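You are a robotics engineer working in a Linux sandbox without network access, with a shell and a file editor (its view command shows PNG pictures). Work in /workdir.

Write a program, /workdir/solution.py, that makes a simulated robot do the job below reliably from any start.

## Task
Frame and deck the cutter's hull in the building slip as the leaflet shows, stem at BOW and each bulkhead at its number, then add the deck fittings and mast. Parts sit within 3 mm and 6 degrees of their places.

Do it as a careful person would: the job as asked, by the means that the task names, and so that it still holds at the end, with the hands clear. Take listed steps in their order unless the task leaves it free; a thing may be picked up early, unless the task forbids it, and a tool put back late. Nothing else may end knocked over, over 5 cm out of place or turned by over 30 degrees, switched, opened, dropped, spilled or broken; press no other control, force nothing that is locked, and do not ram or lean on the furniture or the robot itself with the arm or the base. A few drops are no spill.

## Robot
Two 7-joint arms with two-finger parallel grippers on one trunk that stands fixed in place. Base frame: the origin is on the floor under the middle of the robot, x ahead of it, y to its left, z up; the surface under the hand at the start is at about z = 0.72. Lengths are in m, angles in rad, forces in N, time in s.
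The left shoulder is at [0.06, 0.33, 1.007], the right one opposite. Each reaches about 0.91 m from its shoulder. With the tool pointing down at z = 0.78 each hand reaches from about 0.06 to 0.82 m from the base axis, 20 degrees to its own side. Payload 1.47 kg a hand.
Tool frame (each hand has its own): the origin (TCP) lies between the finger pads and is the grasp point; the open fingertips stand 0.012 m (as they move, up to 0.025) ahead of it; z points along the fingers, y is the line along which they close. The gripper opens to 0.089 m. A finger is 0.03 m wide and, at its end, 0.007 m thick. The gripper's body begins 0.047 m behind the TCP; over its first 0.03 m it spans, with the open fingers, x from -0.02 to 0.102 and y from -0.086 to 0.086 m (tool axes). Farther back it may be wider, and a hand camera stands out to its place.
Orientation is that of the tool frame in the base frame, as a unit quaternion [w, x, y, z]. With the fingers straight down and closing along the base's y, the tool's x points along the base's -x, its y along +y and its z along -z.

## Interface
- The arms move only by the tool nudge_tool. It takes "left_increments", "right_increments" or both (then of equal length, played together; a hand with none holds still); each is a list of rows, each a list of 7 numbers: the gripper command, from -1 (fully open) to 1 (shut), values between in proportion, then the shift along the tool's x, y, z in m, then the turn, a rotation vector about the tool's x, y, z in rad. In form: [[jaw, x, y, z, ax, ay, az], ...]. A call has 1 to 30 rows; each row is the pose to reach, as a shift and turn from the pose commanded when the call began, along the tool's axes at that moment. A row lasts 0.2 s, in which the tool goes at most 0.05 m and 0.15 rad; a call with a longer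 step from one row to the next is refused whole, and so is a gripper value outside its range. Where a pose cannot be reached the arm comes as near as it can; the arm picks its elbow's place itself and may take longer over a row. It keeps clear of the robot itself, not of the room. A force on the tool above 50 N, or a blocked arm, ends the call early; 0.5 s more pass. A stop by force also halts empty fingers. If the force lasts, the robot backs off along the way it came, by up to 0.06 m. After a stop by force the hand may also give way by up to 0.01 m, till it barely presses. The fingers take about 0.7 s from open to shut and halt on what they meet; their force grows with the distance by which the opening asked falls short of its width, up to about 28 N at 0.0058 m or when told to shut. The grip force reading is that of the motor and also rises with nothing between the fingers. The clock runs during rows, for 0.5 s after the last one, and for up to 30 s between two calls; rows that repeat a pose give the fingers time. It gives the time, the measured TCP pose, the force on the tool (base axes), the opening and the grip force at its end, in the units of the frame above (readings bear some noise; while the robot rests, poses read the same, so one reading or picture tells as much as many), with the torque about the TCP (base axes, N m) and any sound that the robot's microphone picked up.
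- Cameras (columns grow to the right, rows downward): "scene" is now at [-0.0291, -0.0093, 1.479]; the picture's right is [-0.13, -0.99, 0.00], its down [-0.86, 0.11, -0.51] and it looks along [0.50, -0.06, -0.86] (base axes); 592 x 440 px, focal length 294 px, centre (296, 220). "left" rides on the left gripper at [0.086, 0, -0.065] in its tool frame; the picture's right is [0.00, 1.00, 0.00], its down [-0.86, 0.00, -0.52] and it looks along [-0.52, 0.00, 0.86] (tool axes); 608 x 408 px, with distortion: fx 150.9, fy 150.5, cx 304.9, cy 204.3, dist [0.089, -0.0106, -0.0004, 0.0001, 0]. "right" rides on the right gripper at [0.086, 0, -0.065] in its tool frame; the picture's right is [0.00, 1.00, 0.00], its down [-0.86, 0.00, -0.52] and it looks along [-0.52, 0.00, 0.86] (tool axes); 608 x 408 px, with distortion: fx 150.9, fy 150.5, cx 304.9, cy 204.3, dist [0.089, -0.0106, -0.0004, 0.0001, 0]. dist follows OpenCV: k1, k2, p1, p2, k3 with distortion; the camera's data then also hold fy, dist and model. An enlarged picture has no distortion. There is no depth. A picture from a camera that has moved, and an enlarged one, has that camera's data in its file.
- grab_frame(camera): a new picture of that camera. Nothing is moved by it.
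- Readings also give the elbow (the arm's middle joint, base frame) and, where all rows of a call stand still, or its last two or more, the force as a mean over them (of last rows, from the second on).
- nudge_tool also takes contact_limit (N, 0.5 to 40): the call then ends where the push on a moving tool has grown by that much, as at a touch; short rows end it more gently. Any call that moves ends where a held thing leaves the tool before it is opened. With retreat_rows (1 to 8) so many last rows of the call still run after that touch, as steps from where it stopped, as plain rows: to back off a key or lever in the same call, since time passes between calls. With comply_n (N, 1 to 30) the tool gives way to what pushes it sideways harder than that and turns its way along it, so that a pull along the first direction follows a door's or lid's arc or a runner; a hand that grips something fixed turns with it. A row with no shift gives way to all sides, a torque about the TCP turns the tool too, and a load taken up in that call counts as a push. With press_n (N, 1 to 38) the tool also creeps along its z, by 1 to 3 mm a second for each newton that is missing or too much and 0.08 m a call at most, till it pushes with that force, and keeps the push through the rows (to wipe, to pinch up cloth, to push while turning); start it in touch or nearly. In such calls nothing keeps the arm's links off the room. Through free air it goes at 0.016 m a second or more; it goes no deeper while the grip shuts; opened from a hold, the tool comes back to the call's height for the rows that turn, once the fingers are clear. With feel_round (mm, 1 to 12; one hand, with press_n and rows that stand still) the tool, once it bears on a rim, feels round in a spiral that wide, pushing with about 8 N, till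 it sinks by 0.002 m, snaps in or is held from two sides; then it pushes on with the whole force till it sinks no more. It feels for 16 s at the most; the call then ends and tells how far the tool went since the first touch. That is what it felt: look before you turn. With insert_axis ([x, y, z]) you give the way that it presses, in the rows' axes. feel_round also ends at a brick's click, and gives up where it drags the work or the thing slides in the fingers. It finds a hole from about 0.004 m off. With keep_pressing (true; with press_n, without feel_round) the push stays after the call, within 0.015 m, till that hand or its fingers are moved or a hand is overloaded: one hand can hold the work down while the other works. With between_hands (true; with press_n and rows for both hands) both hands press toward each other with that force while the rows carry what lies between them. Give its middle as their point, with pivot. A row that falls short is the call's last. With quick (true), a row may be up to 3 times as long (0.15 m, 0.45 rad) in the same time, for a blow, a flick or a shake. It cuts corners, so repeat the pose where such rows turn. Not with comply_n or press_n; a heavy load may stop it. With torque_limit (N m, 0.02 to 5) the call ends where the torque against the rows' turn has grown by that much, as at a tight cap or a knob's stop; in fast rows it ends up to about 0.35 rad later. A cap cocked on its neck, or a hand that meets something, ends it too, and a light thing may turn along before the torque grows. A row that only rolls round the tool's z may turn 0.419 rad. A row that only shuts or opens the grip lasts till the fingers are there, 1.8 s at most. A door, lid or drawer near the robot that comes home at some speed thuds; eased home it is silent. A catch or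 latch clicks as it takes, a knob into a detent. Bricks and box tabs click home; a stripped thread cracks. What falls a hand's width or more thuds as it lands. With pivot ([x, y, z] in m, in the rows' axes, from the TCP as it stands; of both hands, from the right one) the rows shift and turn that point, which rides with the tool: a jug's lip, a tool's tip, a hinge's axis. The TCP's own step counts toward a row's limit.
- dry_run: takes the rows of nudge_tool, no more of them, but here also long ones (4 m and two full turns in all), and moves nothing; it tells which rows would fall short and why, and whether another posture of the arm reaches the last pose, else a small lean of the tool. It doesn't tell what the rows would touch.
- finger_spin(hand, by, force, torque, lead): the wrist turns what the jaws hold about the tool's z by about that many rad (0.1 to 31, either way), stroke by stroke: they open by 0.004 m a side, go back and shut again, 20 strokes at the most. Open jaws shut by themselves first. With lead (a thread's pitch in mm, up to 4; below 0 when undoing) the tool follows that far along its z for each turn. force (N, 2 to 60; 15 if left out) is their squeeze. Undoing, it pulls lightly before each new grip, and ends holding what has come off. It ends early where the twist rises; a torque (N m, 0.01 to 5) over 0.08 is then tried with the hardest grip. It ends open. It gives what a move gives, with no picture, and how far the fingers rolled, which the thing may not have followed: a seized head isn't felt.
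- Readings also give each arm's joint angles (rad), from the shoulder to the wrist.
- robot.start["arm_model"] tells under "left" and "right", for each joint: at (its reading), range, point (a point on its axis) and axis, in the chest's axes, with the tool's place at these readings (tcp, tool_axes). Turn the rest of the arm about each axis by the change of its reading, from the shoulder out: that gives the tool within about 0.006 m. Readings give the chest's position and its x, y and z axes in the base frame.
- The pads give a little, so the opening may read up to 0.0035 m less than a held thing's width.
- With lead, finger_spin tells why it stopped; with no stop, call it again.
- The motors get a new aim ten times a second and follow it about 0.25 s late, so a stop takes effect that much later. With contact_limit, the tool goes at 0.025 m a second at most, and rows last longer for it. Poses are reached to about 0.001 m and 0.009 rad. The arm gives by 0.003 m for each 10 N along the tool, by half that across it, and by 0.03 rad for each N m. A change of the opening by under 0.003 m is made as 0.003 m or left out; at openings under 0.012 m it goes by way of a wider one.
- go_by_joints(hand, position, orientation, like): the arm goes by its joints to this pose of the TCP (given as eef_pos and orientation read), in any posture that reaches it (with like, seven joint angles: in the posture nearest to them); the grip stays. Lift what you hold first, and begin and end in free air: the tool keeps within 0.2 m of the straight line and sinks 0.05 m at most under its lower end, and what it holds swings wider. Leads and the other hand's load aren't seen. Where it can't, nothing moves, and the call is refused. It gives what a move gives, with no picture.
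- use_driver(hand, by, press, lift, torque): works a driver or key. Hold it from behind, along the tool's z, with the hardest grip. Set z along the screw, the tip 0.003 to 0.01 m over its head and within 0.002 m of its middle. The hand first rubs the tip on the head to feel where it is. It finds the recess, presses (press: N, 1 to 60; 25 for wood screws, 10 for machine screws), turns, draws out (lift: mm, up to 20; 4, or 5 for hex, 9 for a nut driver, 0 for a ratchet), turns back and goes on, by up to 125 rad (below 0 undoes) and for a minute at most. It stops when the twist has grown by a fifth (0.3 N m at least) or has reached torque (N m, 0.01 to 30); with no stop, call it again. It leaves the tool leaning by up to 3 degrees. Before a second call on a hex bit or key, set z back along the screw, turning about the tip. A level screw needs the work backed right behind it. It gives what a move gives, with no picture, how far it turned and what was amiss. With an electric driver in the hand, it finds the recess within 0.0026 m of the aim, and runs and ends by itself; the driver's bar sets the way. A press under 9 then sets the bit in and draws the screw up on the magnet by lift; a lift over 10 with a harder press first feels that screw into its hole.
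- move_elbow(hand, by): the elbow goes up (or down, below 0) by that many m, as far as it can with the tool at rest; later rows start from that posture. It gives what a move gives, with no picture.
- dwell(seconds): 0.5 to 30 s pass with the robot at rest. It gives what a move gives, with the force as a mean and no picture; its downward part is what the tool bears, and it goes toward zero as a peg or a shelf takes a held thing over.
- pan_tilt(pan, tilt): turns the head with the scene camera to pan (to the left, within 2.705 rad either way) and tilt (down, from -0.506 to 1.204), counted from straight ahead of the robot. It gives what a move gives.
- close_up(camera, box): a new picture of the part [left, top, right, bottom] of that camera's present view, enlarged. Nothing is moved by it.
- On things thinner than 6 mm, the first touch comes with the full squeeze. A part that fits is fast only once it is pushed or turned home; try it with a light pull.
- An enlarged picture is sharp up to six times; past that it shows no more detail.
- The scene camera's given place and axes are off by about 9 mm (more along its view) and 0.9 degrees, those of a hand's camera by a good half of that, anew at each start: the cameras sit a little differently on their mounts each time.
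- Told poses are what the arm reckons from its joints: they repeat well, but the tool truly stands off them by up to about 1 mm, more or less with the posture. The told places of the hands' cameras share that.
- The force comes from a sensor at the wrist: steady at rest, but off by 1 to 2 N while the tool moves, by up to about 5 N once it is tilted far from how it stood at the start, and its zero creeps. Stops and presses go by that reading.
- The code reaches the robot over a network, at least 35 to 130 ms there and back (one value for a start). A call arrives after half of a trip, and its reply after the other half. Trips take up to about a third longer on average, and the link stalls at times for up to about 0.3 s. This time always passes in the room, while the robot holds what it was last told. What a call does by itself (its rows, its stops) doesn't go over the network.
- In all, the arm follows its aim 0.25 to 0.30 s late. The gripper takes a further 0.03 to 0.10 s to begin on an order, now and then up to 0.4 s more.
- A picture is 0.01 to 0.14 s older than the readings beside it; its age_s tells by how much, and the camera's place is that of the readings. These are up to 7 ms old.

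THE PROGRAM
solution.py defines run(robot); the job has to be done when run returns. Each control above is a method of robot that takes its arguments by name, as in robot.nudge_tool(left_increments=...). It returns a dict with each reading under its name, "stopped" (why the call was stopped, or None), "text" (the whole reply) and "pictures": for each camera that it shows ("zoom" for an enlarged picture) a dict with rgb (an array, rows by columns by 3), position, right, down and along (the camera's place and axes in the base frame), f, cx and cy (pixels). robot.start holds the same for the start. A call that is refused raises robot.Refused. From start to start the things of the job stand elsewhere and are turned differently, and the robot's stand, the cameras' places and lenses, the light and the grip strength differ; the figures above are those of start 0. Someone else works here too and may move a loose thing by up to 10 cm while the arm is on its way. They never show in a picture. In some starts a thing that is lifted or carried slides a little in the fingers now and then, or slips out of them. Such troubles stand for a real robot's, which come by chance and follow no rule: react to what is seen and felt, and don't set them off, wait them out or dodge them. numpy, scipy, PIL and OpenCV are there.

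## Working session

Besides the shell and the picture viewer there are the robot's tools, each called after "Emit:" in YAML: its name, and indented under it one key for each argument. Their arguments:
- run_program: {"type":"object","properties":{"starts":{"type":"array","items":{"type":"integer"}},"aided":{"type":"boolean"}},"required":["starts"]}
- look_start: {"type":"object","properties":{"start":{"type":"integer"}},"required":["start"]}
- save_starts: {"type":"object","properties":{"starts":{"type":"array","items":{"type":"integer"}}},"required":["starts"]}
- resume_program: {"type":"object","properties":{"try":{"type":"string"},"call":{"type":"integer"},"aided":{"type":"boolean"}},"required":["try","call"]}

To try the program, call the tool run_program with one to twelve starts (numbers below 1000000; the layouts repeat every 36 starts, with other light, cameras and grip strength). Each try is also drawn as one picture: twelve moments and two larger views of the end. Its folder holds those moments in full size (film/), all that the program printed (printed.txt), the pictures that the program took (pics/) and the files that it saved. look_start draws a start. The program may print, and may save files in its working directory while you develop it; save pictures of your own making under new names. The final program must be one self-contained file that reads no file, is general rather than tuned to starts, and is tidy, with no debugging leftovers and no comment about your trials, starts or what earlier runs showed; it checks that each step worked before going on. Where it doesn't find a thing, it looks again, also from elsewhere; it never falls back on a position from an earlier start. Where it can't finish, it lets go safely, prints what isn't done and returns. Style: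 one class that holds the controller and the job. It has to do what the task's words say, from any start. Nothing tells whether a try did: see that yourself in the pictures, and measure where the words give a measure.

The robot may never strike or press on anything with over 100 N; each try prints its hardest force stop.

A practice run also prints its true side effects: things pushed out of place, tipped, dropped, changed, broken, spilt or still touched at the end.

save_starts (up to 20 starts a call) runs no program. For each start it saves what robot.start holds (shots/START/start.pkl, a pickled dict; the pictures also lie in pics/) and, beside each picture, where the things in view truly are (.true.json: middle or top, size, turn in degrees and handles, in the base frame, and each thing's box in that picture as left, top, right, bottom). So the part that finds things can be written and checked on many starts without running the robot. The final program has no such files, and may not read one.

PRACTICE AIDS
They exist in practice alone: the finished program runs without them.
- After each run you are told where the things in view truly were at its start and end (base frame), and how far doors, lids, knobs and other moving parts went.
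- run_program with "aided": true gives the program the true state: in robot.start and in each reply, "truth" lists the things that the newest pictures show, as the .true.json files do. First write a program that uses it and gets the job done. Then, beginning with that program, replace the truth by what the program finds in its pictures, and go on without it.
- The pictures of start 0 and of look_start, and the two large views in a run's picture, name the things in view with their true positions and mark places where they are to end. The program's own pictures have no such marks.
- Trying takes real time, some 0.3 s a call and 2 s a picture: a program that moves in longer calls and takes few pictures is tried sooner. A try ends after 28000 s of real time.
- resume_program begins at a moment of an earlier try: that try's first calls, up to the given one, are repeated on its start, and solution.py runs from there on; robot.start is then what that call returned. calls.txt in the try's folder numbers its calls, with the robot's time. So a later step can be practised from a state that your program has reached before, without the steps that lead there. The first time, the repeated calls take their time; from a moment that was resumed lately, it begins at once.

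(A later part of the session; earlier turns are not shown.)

```bash
cd /workdir && wc -l src/* && cat mk.sh && cat src/a_geom.py src/b_kit.py
```

```text
   223 src/a_geom.py
   469 src/b_kit.py
   213 src/c_vision.py
   258 src/c_with_scan.py
   215 src/d_arm.py
   231 src/e_job.py
   136 src/f_plan.py
   268 src/g_hand.py
  2013 total
#!/bin/bash
cd /workdir; cat src/[a-z]_*.py "$@" > solution.py; python3 -c "import ast;ast.parse(open('solution.py').read())"
from contextlib import suppress
from functools import cache
from itertools import islice, product
from types import SimpleNamespace

import cv2
import numpy as np
from scipy.optimize import least_squares
from scipy.spatial import KDTree
from scipy.spatial.distance import cdist
from scipy.spatial.transform import Rotation

MM = 0.001
DEG = np.pi / 180
UP = np.array([0.0, 0.0, 1.0])


# ---------------------------------------------------------------- poses

def pose(position=(0, 0, 0), rotation=None):
    T = np.eye(4)
    T[:3, 3] = position
    if rotation is not None:
        T[:3, :3] = rotation
    return T


def shift(x=0.0, y=0.0, z=0.0):
    return pose((x, y, z))


def turn(x=0.0, y=0.0, z=0.0):
    return pose(rotation=Rotation.from_rotvec([x, y, z]).as_matrix())


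def from_vector(v):
    """The pose with shift v[:3] and rotation vector v[3:]."""
    return shift(*v[:3]) @ turn(*v[3:])


def to_vector(T):
    return np.r_[T[:3, 3], Rotation.from_matrix(T[:3, :3]).as_rotvec()]


def inv(T):
    return pose(-T[:3, :3].T @ T[:3, 3], T[:3, :3].T)


def apply(T, points):
    return np.asarray(points) @ T[:3, :3].T + T[:3, 3]


def adjoint(T):
    """Carries a small shift and turn from the axes of a pose into the axes that it is given in."""
    R = T[:3, :3]
    return np.block([[R, np.cross(T[:3, 3], R.T).T], [np.zeros((3, 3)), R]])


def increments(start, path):
    """The shifts and turns from a pose to each pose of a path, counted on past half a turn."""
    rows = [np.zeros(6)]
    for T in path:
        row = to_vector(inv(start) @ T)
        if row[3:] @ rows[-1][3:] < -1:
            row[3:] -= 2 * np.pi * unit(row[3:])
        rows.append(row)
    return [row.tolist() for row in rows[1:]]


def unit(v):
    return v / np.maximum(np.linalg.norm(v, axis=-1, keepdims=True), 1e-12)


def yaw_of(T):
    return np.arctan2(T[1, 0] - T[0, 1], T[0, 0] + T[1, 1])


def tilt_of(T):
    return np.arccos(np.clip(T[2, 2], -1, 1))


def gap(A, B):
    """Distance and angle between two poses."""
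    v = to_vector(inv(A) @ B)
    return np.linalg.norm(v[:3]), np.linalg.norm(v[3:])


def distinct(poses, distance):
    """Those of some poses that are farther than a distance from all the ones before them."""
    kept = []
    for T in poses:
        if all(gap(T, other)[0] > distance for other in kept):
            kept.append(T)
    return kept


# ---------------------------------------------------------------- solid models (given in mm)

PLANES = {"x": (1, 2, 0), "y": (0, 2, 1), "z": (0, 1, 2)}
CELL = 0.25
COLOURS = [None, "white", "pane", "ply", "red", "yellow"]


def rectangle(u0, u1, v0, v1):
    return [(u0, v0), (u1, v0), (u1, v1), (u0, v1)]


def circle(u, v, radius, corners=20):
    angles = np.arange(corners) * 2 * np.pi / corners
    return list(zip(u + radius * np.cos(angles), v + radius * np.sin(angles)))


def mirrored(half):
    """A whole outline from the half of it on the positive side of its first coordinate."""
    return list(half) + [(-u, v) for u, v in reversed(half) if u > 0]


def prism(axis, outline, low, high, colour=None, rim=None, holes=(), edges=("low", "high", "side"), flare=1.0):
    """An outline with holes, drawn out along an axis and wider by flare at the low end.
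    Its sides have the colour rim, and only the edges named show as lines."""
    loops = []
    for k, loop in enumerate([outline, *holes]):
        loop = np.array(loop, float)
        area = np.sum(loop[:, 0] * np.roll(loop[:, 1], -1) - loop[:, 1] * np.roll(loop[:, 0], -1))
        loops.append(loop if (area > 0) == (k == 0) else loop[::-1])
    corner = np.r_[loops[0].min(0), low]
    far = np.r_[loops[0].max(0), high]
    mask = np.zeros(np.ceil((far - corner)[1::-1] / CELL).astype(int) + 1, np.uint8)
    cv2.fillPoly(mask, [np.round((loop - corner[:2]) / CELL).astype(np.int32) for loop in loops], 1)
    mask = cv2.erode(mask, np.ones((3, 3)), borderValue=0)
    return SimpleNamespace(axes=np.eye(3)[list(PLANES[axis])], loops=loops, corner=corner, far=far,
                           mask=mask, colour=colour, rim=rim or colour, edges=edges, flare=flare)


def box(x0, x1, y0, y1, z0, z1, colour=None, **more):
    return prism("z", rectangle(x0, x1, y0, y1), z0, z1, colour, **more)


def prism_edges(solid):
    """Rows of: both ends, and the normal and breadth of the two faces that meet there."""
    rows = []
    low, high = solid.corner[2], solid.far[2]
    for loop in solid.loops:
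        along = np.roll(loop, -1, 0) - loop
        length = np.linalg.norm(along, axis=1)
        normal = np.c_[unit(along)[:, ::-1] * (1, -1), np.zeros(len(loop))]
        for k, (a, b) in enumerate(zip(loop, loop + along)):
            foot = (*a * solid.flare, low)
            edges = {"low": [foot, (*b * solid.flare, low), -UP, normal[k], 50, high - low],
                     "high": [(*a, high), (*b, high), UP, normal[k], 50, high - low],
                     "side": [foot, (*a, high), normal[k - 1], normal[k], length[k - 1], length[k]]}
            rows += [edges[name] for name in solid.edges]
    return [np.r_[(np.array(row[:4]) @ solid.axes).ravel(), row[4:]] for row in rows]


def prism_skin(solid):
    """Points about a millimetre apart all over a prism, and the index of the colour of each."""
    low, high = solid.corner[2], solid.far[2]
    face = np.argwhere(solid.mask[2::4, 2::4])[:, ::-1] + 0.5 + solid.corner[:2]
    rim = np.vstack([np.linspace(a, b, int(np.linalg.norm(b - a)) + 2)
                     for loop in solid.loops for a, b in zip(loop, np.roll(loop, -1, 0))])
    layers = [(face, low, solid.colour), (face, high, solid.colour)]
    layers += [(rim, level, solid.rim) for level in np.linspace(low + 0.6, high - 0.6, int(high - low) + 1)]
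    return np.vstack([np.c_[np.c_[flat, np.full(len(flat), level)] @ solid.axes * MM,
                            np.full(len(flat), COLOURS.index(colour) - 1)] for flat, level, colour in layers])


def model(solids, marks=()):
    """A part made of prisms and of printed patches, each given as (corners, normal, colour)."""
    rows = [row for solid in solids for row in prism_edges(solid)]
    skin = np.vstack([prism_skin(solid) for solid in solids])
    for corners, normal, colour in marks:
        rows += [np.r_[a, b, normal, normal, 50, 50] for a, b in zip(corners, np.roll(corners, -1, 0))]
        within = np.abs(skin[:, :3] / MM - corners.mean(0)) < np.ptp(corners, axis=0) / 2 + (1, 3, 1.5)
        skin[within.all(1), 3] = COLOURS.index(colour) - 1
    rows = np.array(rows)
    length = np.linalg.norm(rows[:, 3:6] - rows[:, :3], axis=1)
    count = np.where(length < 0.6, 0, np.ceil(np.minimum(length / 1.5, 2.2 * np.sqrt(length)))).astype(int)
    edge = np.repeat(np.arange(len(rows)), count)
    fraction = np.concatenate([(np.arange(n) + 0.75) / (n + 0.5) for n in count])
    start, end = rows[edge, :3], rows[edge, 3:6]
    normals = rows[edge, 6:12].reshape(-1, 2, 3)
    bend = np.sum(normals[:, 0] * normals[:, 1], 1)
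    points = (start + (end - start) * fraction[:, None]) * MM
    corners = np.vstack([np.c_[s.loops[0], np.full(len(s.loops[0]), w)] @ s.axes
                         for s in solids for w in (s.corner[2], s.far[2])]) * MM
    return SimpleNamespace(solids=solids, marks=marks, points=points, tangents=unit(end - start),
                           normals=normals, breadths=rows[edge, 12:] * MM, corners=corners,
                           rounded=(bend > 0.85) & (bend < 0.99999), rows=rows, edge=edge, fraction=fraction,
                           skin=skin[:, :3], hues=skin[:, 3].astype(int), signatures=None)


def joined(members):
    """The edges of several models as one, each given with its shift."""
    solids = [SimpleNamespace(**{**vars(solid), "corner": solid.corner + step, "far": solid.far + step})
              for shape, offset in members for solid in shape.solids for step in [solid.axes @ offset / MM]]
    shifted = {name: np.vstack([getattr(shape, name) + offset for shape, offset in members])
               for name in ("points", "corners")}
    plain = {name: np.concatenate([getattr(shape, name) for shape, _ in members])
             for name in ("tangents", "normals", "breadths", "rounded")}
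    return SimpleNamespace(solids=solids, **shifted, **plain)


def hidden(points, eye, bodies):
    """Which points lie in, or from the eye behind, one of the bodies, given as (model, pose)."""
    result = np.zeros(len(points), bool)
    steps = np.linspace(0.02, 0.98, 14)[:, None, None]
    for shape, T in bodies:
        local, local_eye = apply(inv(T), points) / MM, apply(inv(T), eye) / MM
        for solid in shape.solids:
            start = local @ solid.axes.T
            ray = solid.axes @ local_eye - start
            ray[np.abs(ray) < 1e-9] = 1e-9
            inset = min(0.2, (solid.far[2] - solid.corner[2]) / 4)
            a, b = (solid.corner + inset - start) / ray, (solid.far - inset - start) / ray
            enter = np.maximum(np.minimum(a, b).max(1), 0)
            leave = np.minimum(np.maximum(a, b).min(1), 1)
            k = np.flatnonzero((enter < leave) & ~result)
            if len(k):
                t = enter[k, None] + steps * (leave - enter)[k, None]
                cell = np.round((start[k, :2] + t * ray[k, :2] - solid.corner[:2]) / CELL).astype(int)
                result[k] = solid.mask[cell[..., 1], cell[..., 0]].any(0)
    return result


# ---------------------------------------------------------------- the kit (mm; x to the bow, z up)

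SLOTS = {number: 198.0 - 38 * number for number in range(1, 10)}
SECTIONS = {1: (62, 1.7), 2: (84, 2.03), 3: (100, 2.42), 4: (110, 2.89), 5: (114, 3.27),
            6: (106, 2.59), 7: (96, 2.08), 8: (88, 1.63), 9: (76, 1.38)}  # beam and fullness
TRANSOM_SLOT = -170.0
SHEER = 70.0
DECK = 75.0
MAST_AT = 65.0
TABLE = 0.72
MAT = TABLE + 0.009
EASEL = np.array([(x, 185 + 105 * s, 290 * s - 25) for x in range(-200, 231, 6) for s in np.linspace(0, 1, 50)]) * MM


def slip_model():
    rail = [(2.75, 0), (17.9, 0), (17.9, 2), (7.05, 2), (7.05, 13.4), (4.25, 13.4), (2.75, 10.3)]
    solids = [box(-197, 213, -44.9, 44.9, -13.5, 0, "white"),
              prism("y", [(180.5, 0), (190, 0), (190, 9), (183, 9), (180.5, 5.8)], -7, 7),
              prism("y", [(-180.5, 0), (-188, 0), (-188, 13.2), (-183, 13.2), (-180.5, 10)], -7, 7)]
    for side in (1, -1):
        solids.append(prism("x", [(side * y, z) for y, z in rail], -175, 175))
        solids += [prism("z", circle(x, side * 13, 2.85, 12), 2, 3.4) for x in (-163, -49, 65, 141)]
    return model(solids)


def notch(middle, half, top, floor, chamfer):
    """The corners of a slot with a chamfered mouth, from its positive side to its negative one."""
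    lip = top - np.sign(top - floor) * chamfer
    return [(middle + half + chamfer, top), (middle + half, lip), (middle + half, floor),
            (middle - half, floor), (middle - half, lip), (middle - half - chamfer, top)]


def keel_model():
    outline = [(-180, SHEER), (-180, 0), (180, 0), (180, 11), (190, 22.2), (202, 48.2), (206, 82), (197, 82),
               (197, SHEER)]
    for x in [*SLOTS.values(), TRANSOM_SLOT]:
        outline += notch(x, 2.77, SHEER, 44, 1.2)
    step = rectangle(MAST_AT - 5.35, MAST_AT + 5.35, -5.35, 5.35)
    return model([prism("y", outline, -2.5, 2.5, "ply", "red"),
                  box(MAST_AT - 9, MAST_AT + 9, -9, 9, 36.2, SHEER, "red", holes=[step]),
                  *[prism("z", circle(x, 0, 2), SHEER, 78, edges=()) for x in (-158, -44, -19, 180)]])


def frame_model(beam, fullness, colour="ply", notched=True):
    """A bulkhead or the transom. Its origin is the middle of its top edge."""
    depths = np.array([54, 52, 49, 45, 40, 34, 27, 19, 10, 0])
    side = 8 + (beam / 2 - 8) * (1 - (depths / 54) ** fullness) ** 0.85
    half = [(0, -26), (2.85, -26), (2.85, -52.8), (4.05, -54), *zip(side, -depths)]
    half += notch(20, 3.3, 0, -10.1, 1) if notched else []
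    return model([prism("x", mirrored(half), -2.5, 2.5, colour, "red")])


def deck_model(stations, holes, openings):
    """A deck from its half breadths, round holes and openings. Its origin is on the middle of its top."""
    middle = (stations[0][0] + stations[-1][0]) / 2
    outline = [(x - middle, y) for y, x in mirrored([(y, x) for x, y in stations])]
    loops = [circle(x - middle, 0, radius, 16) for x, radius in holes]
    loops += [rectangle(x - middle - a, x - middle + a, -b, b) for x, a, b in openings]
    return model([prism("z", outline, -5, 0, "ply", "red", holes=loops)])


def aft_deck_model():
    return deck_model([(-173, 33), (-144, 38), (-106, 44), (-68, 48.3), (-30.3, 53)], [(-158, 2.25), (-44, 2.25)],
                      [(-120, 14.15, 13.15), (-72, 17.15, 16.15)])


def fore_deck_model():
    return deck_model([(-29.7, 53), (8, 57), (46, 55), (84, 50), (122, 42), (160, 31), (180, 19.2), (194.2, 6)],
                      [(-19, 2.25), (180, 2.25), (MAST_AT, 5.4)], [(14, 22.15, 19.15), (132, 8.15, 20.15)])


def block(half_length, half_breadth, low, high, colour=None):
    return box(-half_length, half_length, -half_breadth, half_breadth, low, high, colour)


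def plug(half_length, half_breadth):
    """The chamfered foot of a fitting."""
    outline = rectangle(-half_length, half_length, -half_breadth, half_breadth)
    return [prism("z", outline, -3.7, 0, "ply"),
            prism("z", outline, -4.7, -3.7, "ply", flare=1 - 1 / np.array([half_length, half_breadth]))]


def windlass_model():
    return model([*plug(8, 20), block(10.9, 22.9, 0, 2.9, "red"),
                  box(-4.9, 4.9, 17, 22.9, 2.9, 21.8, "red"), box(-4.9, 4.9, -22.9, -17, 2.9, 21.8, "red"),
                  prism("y", circle(0, 13, 6, 8), -17, 17, "red", edges=())])


def grating_model():
    holes = [np.c_[rectangle(x - 1.4, x + 1.4, y - 1.4, y + 1.4), np.full(4, 11.2)]
             for x in range(-18, 19, 6) for y in range(-15, 16, 6)]
    return model([*plug(22, 19), block(24.8, 21.8, 0, 9.6), block(23, 20, 9.6, 11.2, "yellow")],
                 [(corners, UP, "yellow") for corners in holes])


def companion_model():
    return model([*plug(17, 16), block(19.8, 18.75, 0, 17.2, "red"), block(20.85, 19.85, 17.2, 19.2, "red")])


def skylight_model():
    panes = [np.array(rectangle(x - 4.1, x + 4.1, side * 3, side * 13.4)) for x in (-10, 0, 10) for side in (1, -1)]
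    return model([*plug(14, 13), prism("x", mirrored([(0, 17.15), (16, 11.05), (16, 0)]), -17, 17, "white")],
                 [(np.c_[pane, 17.2 - 0.381 * np.abs(pane[:, 1])],
                   unit(np.array([0, 0.381 * np.sign(pane[0, 1]), 1])), "pane") for pane in panes])


def stringer_model():
    return model([block(165, 3, -10, 0, "red")])
< truncated lines 346-412 >
...tool pose, with the elbow up."""
    forearm = unit(apply(T, (0, 0, -0.247)) - SHOULDERS[hand] - 0.3 * UP)
    x, y, z = forearm @ T[:3, :3]
    sideways = forearm[0] * T[1, 2] - forearm[1] * T[0, 2]
    return np.arctan2(sideways, z * forearm[2] - T[2, 2]), np.arctan2(np.hypot(x, y), z), np.arctan2(y, x)


def wrist_turn(hand, T):
    return wrist_angles(hand, T)[2]


def stretch(hand, T):
    """The distance from shoulder to wrist at a tool pose."""
    shoulder = apply(inv(T), SHOULDERS[hand])
    return np.hypot(np.hypot(*shoulder[:2]) - 0.076, shoulder[2] + 0.247)


def crossing(hand, T):
    """How much too near to the trunk a tool pose is for an arm that reaches across to it."""
    ahead, aside = (T[:3, 3] - SHOULDERS[hand])[:2]
    return max(0.0, -0.5 * aside * np.sign(SHOULDERS[hand][1]) - ahead)


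def ease(hand, T):
    """The room (m) that an arm has left to its limits at a tool pose; below 0 it cannot get there."""
    span = stretch(hand, T)
    roll, bend, twist = np.abs(wrist_angles(hand, T))
    return min(0.645 - span, span - 0.11, 0.15 * min(2.3 - roll, bend - 0.15, 2.2 - bend, 2.85 - twist))


def strain(hand, T, rise=0.0):
    """What it costs an arm to hold its tool at a pose and up to a height over it."""
    lean = np.pi - tilt_of(T)
    slack = min(ease(hand, T), ease(hand, raised(T, rise)))
    if slack < 0:
        return np.inf
    return lean + 2 * lean ** 2 + 50 * max(0, 0.04 - slack) + 20 * crossing(hand, T) + 0.1 * abs(wrist_turn(hand, T))


def within_reach(hand, T):
    """A tool pose, shifted as far as an arm needs to get there."""
    T = shift(x=crossing(hand, T)) @ T
    outward = unit((T[:3, 3] - SHOULDERS[hand]) * (1, 1, 0))
    for _ in range(60):
        span = stretch(hand, T)
        if 0.17 < span < 0.625:
            break
        T = pose(0.01 * np.sign(0.4 - span) * outward) @ T
    return T


def parking(hand):
    return pointing_down((0.36, 1.4 * SHOULDERS[hand][1], 1.03), 0)


def raised(T, height):
    return shift(z=height) @ T


def backed_off(T, distance):
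    """A tool pose moved upward in the plane of its pads."""
    return pose(distance * unit(UP - T[2, 1] * T[:3, 1])) @ T


def withdrawn(T, distance):
    return T @ shift(z=-distance)


def lowest_of_hand(T, opening):
    return np.min(hand_points(opening, 2) @ T[2, :3]) + T[2, 3]


def room(T, opening, points, most=0.02):
    """How far the nearest of some points is from a hand, up to a most."""
    points = apply(inv(T), points[points @ T[:3, 2] < T[:3, 3] @ T[:3, 2] + fingertip(opening) + most])
    points[:, 1] = np.abs(points[:, 1])
    x, y, z = points[np.maximum(np.abs(points[:, 0]), points[:, 1]) < 0.11 + most].T
    return min(np.max([low[0] - x, x - high[0], low[1] - y, y - high[1], low[2] - z, z - high[2]], 0).min(initial=most)
               for low, high in hand_boxes(opening)[:8])


def roomy(T, cloud):
    """The nearest pose over a tool pose at which the fingers can open and shut freely."""
    while min(room(T, opening, cloud) for opening in (0, OPEN / 2, OPEN)) < 0.012:
        T = raised(T, 0.01)
    return T


def line(hand, start, goal, step=0.04, twist=0.13):
    """Tool poses along a straight line; the wrist turns the way round that its range allows."""
    tilts = [unit(np.cross(T[:3, 2], UP)) * (np.pi - tilt_of(T)) for T in (start, goal)]
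    turns = [wrist_turn(hand, T) for T in (start, goal)]
    if gap(start, goal)[1] < 0.3:
        turns[1] = turns[0] + wrap(turns[1] - turns[0])
    path, done, stride = [start], 0.0, 1 / (gap(start, goal)[0] // step + 1)
    while done < 0.99999:
        for s in np.minimum(done + stride * 0.85 ** np.arange(60), 1):
            T = pose((start + s * (goal - start))[:3, 3]) @ turn(*tilts[0] + s * (tilts[1] - tilts[0])) @ turn(x=np.pi)
            T = T @ turn(z=wrist_turn(hand, T) - turns[0] - s * (turns[1] - turns[0]))
            if gap(path[-1], T)[1] <= twist:
                break
        path, done = path + [T], s
    return path[1:]


# ---------------------------------------------------------------- the parts and how to hold them

def holds(centre, azimuth, width, gape, depths, leans=(0,), sides=(0,), cost=0.0, roll=0, firm=True):
    """Ways to hold a part at a point (mm), with the hand's camera toward an azimuth (degrees) or opposite, all
    rolled about the part's x. The fingers come wider than the part by gape, and their tips go past the point
    by one of the depths. Only a firm hold will do to put the part in."""
    base, tip = pose(np.multiply(centre, MM)) @ turn(x=roll * DEG), fingertip(width * MM)
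    return [SimpleNamespace(pose=T, tips=apply(T, [(0, half * width * MM, tip) for half in (-0.5, 0.5)]), firm=firm,
                            width=width * MM, opening=(width + gape) * MM, cost=cost + 0.4 * rank + 0.1 * abs(side))
            for flip, lean in product((0, 180), leans)
            for tool in [base @ pointing_down((0, 0, 0), (azimuth + flip) * DEG) @ turn(y=lean * DEG)]
            for (rank, depth), side in product(enumerate(depths), sides)
            for T in [tool @ shift(x=side * MM, z=depth * MM - tip)]]


def chords(outline, pad):
    """Where pads of a half length grip across an outline without squeezing it out: angle, middle and length."""
    rim = np.vstack([np.linspace(a, b, int(2 * np.linalg.norm(b - a)) + 2) for a, b in zip(outline, np.roll(outline, -1, 0))])
    for angle, offset in product(range(-75, 91, 15), range(-42, 43, 7)):
        axes = turn(z=angle * DEG)[:2, :2]
        across, along = ((rim - rim.mean(0)) @ axes).T
        inner, outer = (np.abs(across - offset) < pad + margin for margin in (-2, 2))
        if inner.any():
            ends, length = (along[inner].min(), along[inner].max()), np.ptp(along[inner])
            one, other = (across[inner & (np.abs(along - end) < 0.3)] for end in ends)
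            if 30 < length < 79 and np.ptp(along[outer]) < length + 2.2 and np.abs(one[:, None] - other).min() < 0.3 * length:
                yield angle, rim.mean(0) + axes @ (offset, np.mean(ends)), length


def rim_holds(shape):
    """Ways to pick up a frame that lies flat by its rim: with the whole pads, or leaning and with their corners."""
    ways = []
    for pad, leans in ((13, [0]), (4, [-20, 20, -40, 40])):
        for (angle, middle, length), lean in product(chords(shape.solids[0].loops[0], pad), leans):
            depths = (np.array([6, 1.5, 0.3]) - 3.5 * np.sin(abs(lean) * DEG)) / np.cos(lean * DEG)
            cost = min(abs(angle) / 30, 1) + np.linalg.norm(middle - (0, -27)) / 12
            ways += holds((0, *middle), 0, length, 8, depths, (lean + 90, lean - 90), [12 * np.sign(lean)], cost, 90 + angle, False)
    return ways


def go_together(one, other):
    """Whether two hands can have a part by two holds at once."""
    return all(room(withdrawn(a.pose, back), wide, apply(b.pose, hand_points(b.width, 7)), 0.003) > 0.0025
               and room(b.pose, b.width, apply(withdrawn(a.pose, back), hand_points(wide, 7)), 0.003) > 0.0025
               for back, open_ in ((0, True), (0, False), (0.015, True))
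               for a, b in ((one, other), (other, one)) for wide in [a.opening if open_ else a.width])


def new_part(name, shape, place, base, ways, rest, entry=0, caught=0, lift=30, twins=2, kind=None, stand=()):
    """A part of the kit (mm). It goes to a place in the hull, on a base part. Rest is its height over the mat as it
    comes, and lift how far to raise it from there. It goes in from entry above its place, and cannot miss any
    more from caught above it. It looks alike in so many twins about its z. Its stand is made of blocks, each
    given by its middle x, half length, half breadth and height."""
    blocks = [prism_skin(box(x - a, x + a, -b, b, 0, height - 2))[::5, :3] for x, a, b, height in stand]
    return SimpleNamespace(name=name, kind=kind or name, shape=shape, place=pose(np.multiply(place, MM)), base=base,
                           holds=[way for way in ways if room(way.pose, way.opening, shape.skin[::7], 0.001) > 0.0005],
                           rest=rest * MM, entry=entry * MM, caught=caught * MM, lift=lift * MM,
                           twins=[turn(z=2 * np.pi * k / twins) for k in range(twins)], stand=blocks,
                           pose=None, stood=None, sure=False, done=False, haunts=[], setbacks=[], drags=[], misses=0)


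def keel_part(slip):
    ways = [way for x in (10, -35, 110) for way in holds((x, 0, 58), 0, 5, 20, (16,), (0, -15, 15), cost=abs(x) / 50)]
    ways += [way for x in (27, -87, 103, -127, 141)
             for way in holds((x, 0, 35), 0, SHEER, 10, (6, 1.5), (0, 180), cost=abs(x) / 50, roll=90)]
    return new_part("keel", keel_model(), (0, 0, 0), slip, ways, rest=0, entry=20, caught=6, lift=40, twins=1,
                    stand=[(8, 100, 8, 12)])


def stem_holds():
    return holds((213, 0, 70), 0, 5, 20, (8,), (0, -15, 15, -30, 30))


def frame_parts(keel):
    ways = []
    for side in (1, -1):
        ways += holds((0, side * 26, -8), 90, 5, 11, (12, 6), (0, -15, 15, -30, 30, -45, 45, -90, 90))
        ways += holds((0, side * 31, -8), 90, 5, 11, (12,), (0, -15, 15, -30, 30), cost=1.0)
        ways += holds((0, side * 14, -36), 90, 5, 11, (10,), range(90, 271, 30), cost=1.0)
    frames = [(f"bulkhead {number}", frame_model(*SECTIONS[number]), x, 19) for number, x in SLOTS.items()]
    frames.append(("transom", frame_model(66, 1.15, "red", notched=False), TRANSOM_SLOT, 8))
    return [new_part(name, shape, (x, 0, SHEER), keel, ways + rim_holds(shape), rest=54, entry=60, caught=20, lift=60,
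                     kind="frame", stand=[(0, spine, 2.5, 28), (0, 8, 14, 14)]) for name, shape, x, spine in frames]


def stringer_parts(keel):
    ways = []
    for x in 19.5 + 38 * np.arange(-4, 4):
        ways += holds((x, 0, -3), 0, 6, 7, (3, 1.5), cost=abs(x) / 100)
        ways += holds((x, 0, 0), 0, 6, 7, (3.5,), (-18, 18), (-3.5, 3.5), cost=abs(x) / 100)
        ways += holds((x, 0, -5), 0, 10, 9, (2, 0.8), (0, 180), cost=abs(x) / 100, roll=90)
    return [new_part(name, stringer_model(), (7.5, y, SHEER), keel, ways, rest=18, entry=15, caught=7, kind="stringer",
                     stand=[(100, 3, 8, 8), (-100, 3, 8, 8)]) for name, y in (("port stringer", 20), ("starboard stringer", -20))]


def deck_parts(keel):
    """Decks are held by the strip between an opening and the edge."""
    decks = []
    for name, shape, x, strip, y, width, gape, bar in (
            ("aft deck", aft_deck_model(), -101.65, 29.65, 32.9, 33.5, 7, 44),
            ("fore deck", fore_deck_model(), 82.25, -68.25, 38.1, 37.85, 8, 76)):
        ways = [way for side in (1, -1) for way in holds((strip, side * y, -2), 0, width, gape, (2,))]
        ways += holds((0, 0, -2.5), 0, 5, 14, (-26,), (0, 180), cost=1.0, roll=90)
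        decks.append(new_part(name, shape, (x, 0, DECK), keel, ways, rest=17, entry=14, caught=3, twins=1, kind="deck",
                              stand=[(bar, 3, 30, 12), (-bar, 3, 30, 12)]))
    return decks


def fitting_parts(aft, fore):
    """Fittings are held by their sides or their ends, at one height from above and at another from below."""
    fittings = []
    for name, shape, x, deck, heights, breadth, length in (
            ("windlass", windlass_model(), 132, fore, (12, 8), 45.8, 21.8),
            ("grating", grating_model(), 14, fore, (11, 0), 43.6, 49.6),
            ("skylight", skylight_model(), -120, aft, (11, 1), 32, 34),
            ("companion", companion_model(), -72, aft, (15, 6), 39.7, 41.7)):
        ways = []
        for height, leans in zip(heights, (range(-90, 91, 15), range(105, 256, 15))):
            ways += holds((0, 0, height), 0, breadth, 14, (8, 5, 2), leans, (0, -8, 8))
            if name == "windlass":
                leans = [lean for lean in leans if abs(lean) >= 60]
            ways += holds((0, 0, height), 90, length, 14, (8, 5, 2), leans, (0, -8, 8), cost=0.3)
        if name == "windlass":
            ways += holds((0, 0, 12), 90, 13, 14, (8, 5), (0, -15, 15), cost=2.0)
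        fittings.append(new_part(name, shape, (x, 0, DECK), deck, ways, rest=4.7, entry=10, caught=2.5, kind="fitting"))
    return fittings


def mast_part(fore):
    ways = [way for azimuth in range(0, 180, 45)
            for way in holds((0, 0, 147), azimuth, 8.2, 16, (9,), (0, -15, 15, -30, 30))]
    for height, width in ((75, 10), (105, 9.7), (45, 10), (125, 9.2), (20, 10)):
        ways += holds((0, 0, height), 0, width, 14, (6, 2.8), (90, -90, 60, -60), cost=1.0 + abs(height - 75) / 50)
    return new_part("mast", mast_model(), (MAST_AT, 0, 41.7), fore, ways, rest=1.5, entry=42, caught=20, lift=35, twins=8,
                    stand=[(0, 13, 13, 22)])


def leaflet(slip):
    """The parts, in the steps in which they are to be fitted."""
    keel = keel_part(slip)
    frames, decks = frame_parts(keel), deck_parts(keel)
    return [[keel], frames[:-1], frames[-1:], stringer_parts(keel), decks, fitting_parts(*decks), [mast_part(decks[1])]]


def attitudes(part):
    """The likeliest ways in which a part rests at first, each with the height of its origin over the mat."""
    ways = [(np.eye(4), part.rest)]
    if part.kind == "fitting":
        for attitude in (turn(x=20 * DEG), turn(y=100 * DEG), turn(x=90 * DEG)):
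            ways.append((attitude, -apply(attitude, part.shape.corners)[:, 2].min() - 0.006))
    return ways


def rolled(part, angle):
    """A turn of a part about its length."""
    middle = part.shape.corners[:, 2].min() / 2
    return shift(z=middle) @ turn(x=angle) @ shift(z=-middle)


def look_alikes(part):
    """Turns of a part after which it looks nearly, but not quite, the same."""
    return [np.eye(4)] + {"fitting": [turn(z=np.pi / 2)], "stringer": [rolled(part, np.pi / 2)],
                          "keel": [turn(z=np.pi)], "deck": [turn(z=np.pi)]}.get(part.kind, [])


def nearest_twin(part, T, like):
    """Of the poses in which a part looks the same, the one nearest to another. A leaning mast has its y level."""
    if part.kind == "mast" and tilt_of(T) > 0.2:
        return pose(T[:3, 3]) @ turn(z=np.arctan2(T[1, 2], T[0, 2])) @ turn(y=tilt_of(T))
    if part.kind in ("stringer", "deck") and T[2, 2] < 0:
        T = T @ rolled(part, np.pi)
    return min((T @ twin for twin in part.twins), key=lambda other: gap(other, like)[1])


def cheapest(costs, limit=30):
    """The indices of the costs under a limit, from the least on."""
    return [tuple(k) for k in np.argwhere(costs < limit)[np.argsort(costs[costs < limit], kind="stable")]]


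def dithers():
    """Small steps to all sides, in widening rings."""
    ring = np.array([(0, -1, 0), (0, 1, 0), (1, 0, 0), (-1, 0, 0), (1, -1, 0), (-1, 1, 0), (1, 1, 0), (-1, -1, 0)])
    return iter(np.r_[0.0008 * ring, 0.0016 * ring[:4]])


def sag(load):
    """How far an end of a held part may hang lower than it was last seen."""
    return 0.005 + 0.2 * np.abs(apply(load.held, load.part.shape.corners)[:, 0]).max()
```

```bash
cd /workdir && sed -n 118,195p src/b_kit.py; cat src/c_vision.py
```

```text
# ---------------------------------------------------------------- the robot's build

SHOULDERS = {"left": np.array([0.06, 0.33, 1.007]), "right": np.array([0.06, -0.33, 1.007])}
OTHER = {"left": "right", "right": "left"}
OPEN = 0.0887
CEILING = 1.06
SIDE_STIFFNESS = 6000
MOUNT = pose((0.086, 0, -0.065), Rotation.from_matrix([[0, -0.8564, -0.5163], [1, 0, 0],
                                                       [0, -0.5163, 0.8564]]).as_matrix())


def fingertip(opening):
    """How far the fingertips stand ahead of the TCP: they swing on 55 mm links."""
    return np.sqrt(0.055 ** 2 - (0.0355 - (OPEN - opening) / 2) ** 2) - 0.030


@cache
def hand_boxes(opening):
    """A hand as boxes in its tool frame, each a low and a high corner: a finger from its tip on,
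    the body, the wrist, the camera, and the other finger."""
    inner, tip = opening / 2 / MM, fingertip(opening) / MM
    finger = np.array([((-half, inner, tip - end), (half, inner + thickness, tip - start))
                       for half, thickness, start, end in ((15.5, 7, 0, 42), (9, 14, 10, 25), (9, 20, 25, 40),
                                                           (15, 30, 40, 57), (15, 53, 57, 100))])
    trunk = [((-27, -53, -80), (27, 53, -45)), ((-58, -55, -270), (45, 55, -80)), ((35, -16, -125), (109, 16, -62))]
    return np.r_[finger, trunk, np.sort(finger * (1, -1, 1), axis=1)] * MM


@cache
def hand_points(opening, count=5):
    steps = np.array(list(product(np.linspace(0, 1, count), repeat=3)))
    return np.vstack([low + steps * (high - low) for low, high in hand_boxes(opening)])


def hand_model(opening):
    """What of a hand may hide something from a camera."""
    boxes = np.delete(hand_boxes(opening + 0.002), 7, 0) / MM + np.array([[-1], [1]]) * (1.5, 0.9, 1.5)
    return SimpleNamespace(solids=[box(*corners.T.ravel()) for corners in boxes])


def pointing_down(position, azimuth):
    """The tool pose with the fingers straight down and the hand's camera toward an azimuth."""
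    return pose(position) @ turn(z=azimuth) @ turn(x=np.pi)


def azimuth_of(T):
    return np.arctan2(T[1, 0] + T[0, 1], T[0, 0] - T[1, 1])


def wrap(angle):
    return (angle + np.pi) % (2 * np.pi) - np.pi


def heading(hand, position):
    return np.arctan2(*(position - SHOULDERS[hand])[1::-1])


def wrist_angles(hand, T):
    """About how far the last three joints are from straight at a tool pose, with the elbow up."""
    forearm = unit(apply(T, (0, 0, -0.247)) - SHOULDERS[hand] - 0.3 * UP)
    x, y, z = forearm @ T[:3, :3]
    sideways = forearm[0] * T[1, 2] - forearm[1] * T[0, 2]
    return np.arctan2(sideways, z * forearm[2] - T[2, 2]), np.arctan2(np.hypot(x, y), z), np.arctan2(y, x)


def wrist_turn(hand, T):
    return wrist_angles(hand, T)[2]


def stretch(hand, T):
    """The distance from shoulder to wrist at a tool pose."""
    shoulder = apply(inv(T), SHOULDERS[hand])
    return np.hypot(np.hypot(*shoulder[:2]) - 0.076, shoulder[2] + 0.247)


def crossing(hand, T):
    """How much too near to the trunk a tool pose is for an arm that reaches across to it."""


# ---------------------------------------------------------------- fitting models to pictures

def project(view, points):
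    """Pixels and depths of points of the base frame."""
    local = apply(inv(view.camera), points)
    depth = np.maximum(local[..., 2], 1e-4)
    return view.f * local[..., :2] / depth[..., None] + view.centre, depth


def in_picture(view, pixels, margin):
    size = np.array(view.image.shape[1::-1])
    return np.all((pixels >= margin) & (pixels <= size - 1 - margin), axis=-1)


def visible_edges(view, shape, T, others, most=700):
    """Indices of the edge points of a model that show as a clean line in a view."""
    eye = view.camera[:3, 3]
    points = apply(T, shape.points)
    pixels, depth = project(view, points)
    sight = unit(apply(inv(T), eye) - shape.points)
    facing = np.einsum("nkd,nd->nk", shape.normals, sight)
    breadth = facing * shape.breadths * (view.f / depth)[:, None]
    front = breadth > 0.7
    sliver = (front & (breadth < 3.0)).any(1)
    outline = (facing[:, 0] > 0) != (facing[:, 1] > 0)
    lengthwise = np.abs(np.sum(shape.tangents * sight, 1)) > 0.96
    keep = np.where(shape.rounded, outline, front.any(1) & ~sliver) & ~lengthwise
    index = np.flatnonzero(keep & in_picture(view, pixels, 4) & (depth > 0.02))
    index = index[~hidden(points[index], eye, [(shape, T), *others, *view.fingers])]
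    if len(index) > most:
        index = index[np.linspace(0, len(index) - 1, most).astype(int)]
    return index


def edge_profiles(view, shape, T, index, reach):
    """For edge points: the edge strength across each, out to reach (m), and how many
    pixels the point goes across for each unit of a small shift and turn of the model."""
    local = shape.points[index]
    points = apply(T, local)
    pixels, depth = project(view, points)
    along = unit(project(view, points + 1e-4 * shape.tangents[index] @ T[:3, :3].T)[0] - pixels)
    across = along[:, ::-1] * (1, -1)
    slope = np.c_[across * view.f, -np.sum(across * (pixels - view.centre), 1)] / depth[:, None]
    slope = slope @ view.camera[:3, :3].T @ T[:3, :3]
    radius = int(np.clip(reach * view.f / np.median(depth), 4, 70))
    offsets = np.arange(-radius - 1, radius + 2)[None, :, None]
    colours = 0
    for slide in (-1.5, 0, 1.5):
        grid = ((pixels + slide * along)[:, None] + offsets * across[:, None]).astype(np.float32)
        colours = colours + cv2.remap(view.image, grid, None, cv2.INTER_LINEAR,
                                      borderMode=cv2.BORDER_REPLICATE) / 3
    strength = np.linalg.norm(colours[:, 2:] - colours[:, :-2], axis=2) / 2
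    return strength, np.c_[slope, np.cross(local, slope)], radius


def edge_peaks(strength, radius, keep=6):
    """Places (pixels from the middle) and weights of the strongest edges in each profile."""
    before, middle, after = strength[:, :-2], strength[:, 1:-1], strength[:, 2:]
    height = np.where((middle >= before) & (middle > after), middle, 0)
    fine = 0.5 * (before - after) / np.minimum(before - 2 * middle + after, -1e-9)
    order = np.argsort(-height, axis=1)[:, :keep]
    place = order + 1 - radius + np.clip(np.take_along_axis(fine, order, 1), -0.5, 0.5)
    return place, edge_weight(np.take_along_axis(height, order, 1))


def edge_weight(strength):
    return strength ** 2 / (strength ** 2 + 0.022 ** 2)


def sway(shape, spread):
    """How far a model's corners go at most with each column of a spread."""
    moves = spread[:3].T[:, None] + np.cross(spread[3:].T[:, None], shape.corners)
    return np.linalg.norm(moves, axis=2).max(1)


def importance(slopes):
    """Weights of edge points, more for the few that tell what the many others leave open."""
    leverage = np.sum(slopes @ np.linalg.inv(slopes.T @ slopes + 30 * np.eye(6)) * slopes, 1)
    weights = np.minimum((leverage / (leverage.mean() + 1e-9) + 1e-9) ** 0.75, 6)
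    return weights / weights.sum()


def search(views, shape, T, spread, others):
    """A few different poses near T, within about 2.5 times the spread, whose edges lie well on the pictures'."""
    reach = 2.5 * np.linalg.norm(sway(shape, spread))
    tables = []
    for view in views:
        index = visible_edges(view, shape, T, others, 500 // len(views) + 100)
        if len(index) > 5:
            strength, slope, radius = edge_profiles(view, shape, T, index, reach)
            weight = edge_weight(strength).astype(np.float32)
            tables.append((weight - cv2.blur(weight, (21, 1)), slope @ spread, radius))
    if not tables:
        return [T]
    slopes = np.vstack([table[1] for table in tables])
    counts = importance(slopes)
    metric = (slopes.T * counts) @ slopes
    counts = np.split(counts, np.cumsum([len(table[1]) for table in tables])[:-1])
    random = np.random.default_rng(0)
    trials = np.r_[np.zeros((1, 6)), random.normal(size=(3000, 6)) * random.uniform(0.3, 1.6, (3000, 1))]
    for blur, keep in ((2.5, 30), (1.8, 20), (1.2, 10), (0.8, 3)):
        score = -0.002 * np.sum(trials ** 2, 1)
        for (weight, slope, radius), count in zip(tables, counts):
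            soft = cv2.GaussianBlur(weight, (0, 0), blur, sigmaY=0.01) * np.sqrt(blur)
            column = np.clip(np.round(trials @ slope.T + radius), 0, 2 * radius).astype(int)
            score = score + soft[np.arange(len(soft)), column] @ count
        trials, leaders = trials[np.argsort(-score)], []
        while len(trials) and len(leaders) < keep:
            leaders.append(trials[0])
            apart = trials - trials[0]
            trials = trials[np.sum(apart @ metric * apart, 1) > 2.0]
        jitter = random.normal(size=(1200, 6)) * blur / 7 * random.random((1200, 1))
        trials = np.r_[leaders, np.resize(leaders, (1200, 6)) + jitter]
    return [T @ from_vector(spread @ leader) for leader in leaders]


def refine(views, shape, T, guess, spread, others):
    """Draw a model's edges onto the nearest edges of the pictures. Gives the pose, its covariance,
    and the share of the model's edge points that lie on an edge, in all views and in the worst."""
    prior = np.linalg.inv(spread @ spread.T)
    for widths in ((2.2, 1.8, 1.5), (1.8, 1.4, 1.1), (1.1, 0.9, 0.7, 0.7)):
        places, weights, slopes = [], [], []
        for view in views:
            index = visible_edges(view, shape, T, others)
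            if len(index) > 5:
                strength, slope, radius = edge_profiles(view, shape, T, index, 0)
                place, weight = edge_peaks(strength, radius)
                places.append(place), weights.append(weight), slopes.append(slope)
        if not places:
            return SimpleNamespace(pose=guess, covariance=spread @ spread.T, share=0.0, worst=0.0, count=0)
        place, weight, slope = map(np.concatenate, (places, weights, slopes))
        step, strayed = np.zeros(6), to_vector(inv(guess) @ T)
        for width in widths:
            miss = place - (slope @ step)[:, None]
            claim = weight * np.exp(-0.5 * (miss / width) ** 2)
            claim /= claim.sum(1, keepdims=True) + 0.25
            trust = min(1.0, 60 / len(slope)) / (0.6 * width) ** 2
            information = trust * (slope.T * claim.sum(1)) @ slope + prior
            pull = trust * slope.T @ np.sum(claim * miss, 1) - prior @ (strayed + step)
            step = step + np.linalg.solve(information, pull)
        T = T @ from_vector(step)
    miss = place - (slope @ step)[:, None]
    hits = np.max(weight * (np.abs(miss) < np.hypot(1, 0.00025 * np.linalg.norm(slope[:, :3], axis=1))[:, None]), 1)
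    each = np.split(hits, np.cumsum([len(rows) for rows in slopes])[:-1])
    worst = min((np.mean(rows) for rows in each if len(rows) > 30), default=np.mean(hits))
    return SimpleNamespace(pose=T, covariance=np.linalg.inv(information), share=hits @ importance(slope @ spread),
                           worst=worst, count=len(hits))


def shrunk(view, factor):
    image = cv2.resize(view.image, None, fx=1 / factor, fy=1 / factor, interpolation=cv2.INTER_AREA)
    return SimpleNamespace(**{**vars(view), "image": cv2.GaussianBlur(image, (0, 0), 0.5), "f": view.f / factor,
                              "centre": (view.centre + 0.5) / factor - 0.5})


def fit(views, shape, guess, doubt, others=(), pivot=np.eye(4)):
    """Fit a model's edges to pictures, in smaller copies first if the guess is loose. The doubt
    tells how far off it may be, as shifts (mm) and turns (degrees) of a pivot on the model."""
    spread = adjoint(pivot) * np.multiply(doubt, [MM] * 3 + [DEG] * 3)
    scale = max(view.f / np.linalg.norm(view.camera[:3, 3] - guess[:3, 3]) for view in views)
    factor = min(4, int(scale * sway(shape, spread).max() / 3))
    if factor > 1:
        small, starts = [shrunk(view, factor) for view in views], []
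        for T in search(small, shape, guess, spread, others):
            rough = refine(small, shape, T, guess, spread, others)
            wider = np.linalg.inv(4 * rough.covariance) + np.linalg.inv(spread @ spread.T)
            starts += search(views, shape, rough.pose, np.linalg.cholesky(np.linalg.inv(wider)), others)[:1]
    else:
        starts = search(views, shape, guess, spread, others)
    return best([refine(views, shape, T, guess, spread, others) for T in starts])


def loosely(shape, distance):
    """The doubt of a pose that may be off by a distance (mm) at any end of a model."""
    return np.r_[[distance] * 3, np.minimum(distance * MM / sway(shape, np.eye(6))[3:] / DEG, 1.5 * distance)]


def merit(found):
    """The share of a fit, which counts for less where little of the model shows."""
    return found.share * min(1.0, found.count / 160)


def best(fits, key=lambda found: found.share):
    return max(fits, key=key)


def make_view(picture, tool, correction):
    image = cv2.GaussianBlur(np.log(picture["rgb"].astype(np.float32) + 25), (0, 0), 0.7)
    return SimpleNamespace(image=image, rgb=picture["rgb"], tool=tool, camera=tool @ MOUNT @ correction, f=picture["f"],
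                           centre=np.array([picture["cx"], picture["cy"]]) - 0.5, masked=[])


def solve_mount(views, fits):
    """How a hand's camera sits off its mount, from fits of one thing that rests level in
    its views. Gives that correction and the thing's pose."""
    seen = [inv(view.camera) @ found.pose for view, found in zip(views, fits)]
    scales = []
    for view, found in zip(views, fits):
        wobble = adjoint(inv(found.pose) @ view.tool) * ([0.0004] * 3 + [0.001] * 3)
        scales.append(np.linalg.inv(np.linalg.cholesky(9 * found.covariance + wobble @ wobble.T)))

    def thing(x):
        return pose(fits[0].pose[:3, 3] + x[6:9]) @ turn(z=yaw_of(fits[0].pose) + x[9])

    def misses(x):
        return np.array([scale @ to_vector(inv(thing(x)) @ view.tool @ MOUNT @ from_vector(x[:6]) @ T)
                         for view, T, scale in zip(views, seen, scales)])

    x = least_squares(lambda x: np.r_[misses(x).ravel(), x[:3] / 0.008, x[3:6] / 0.008], np.zeros(10),
                      loss="soft_l1", x_scale=0.001).x
    return from_vector(x[:6]), thing(x)
```

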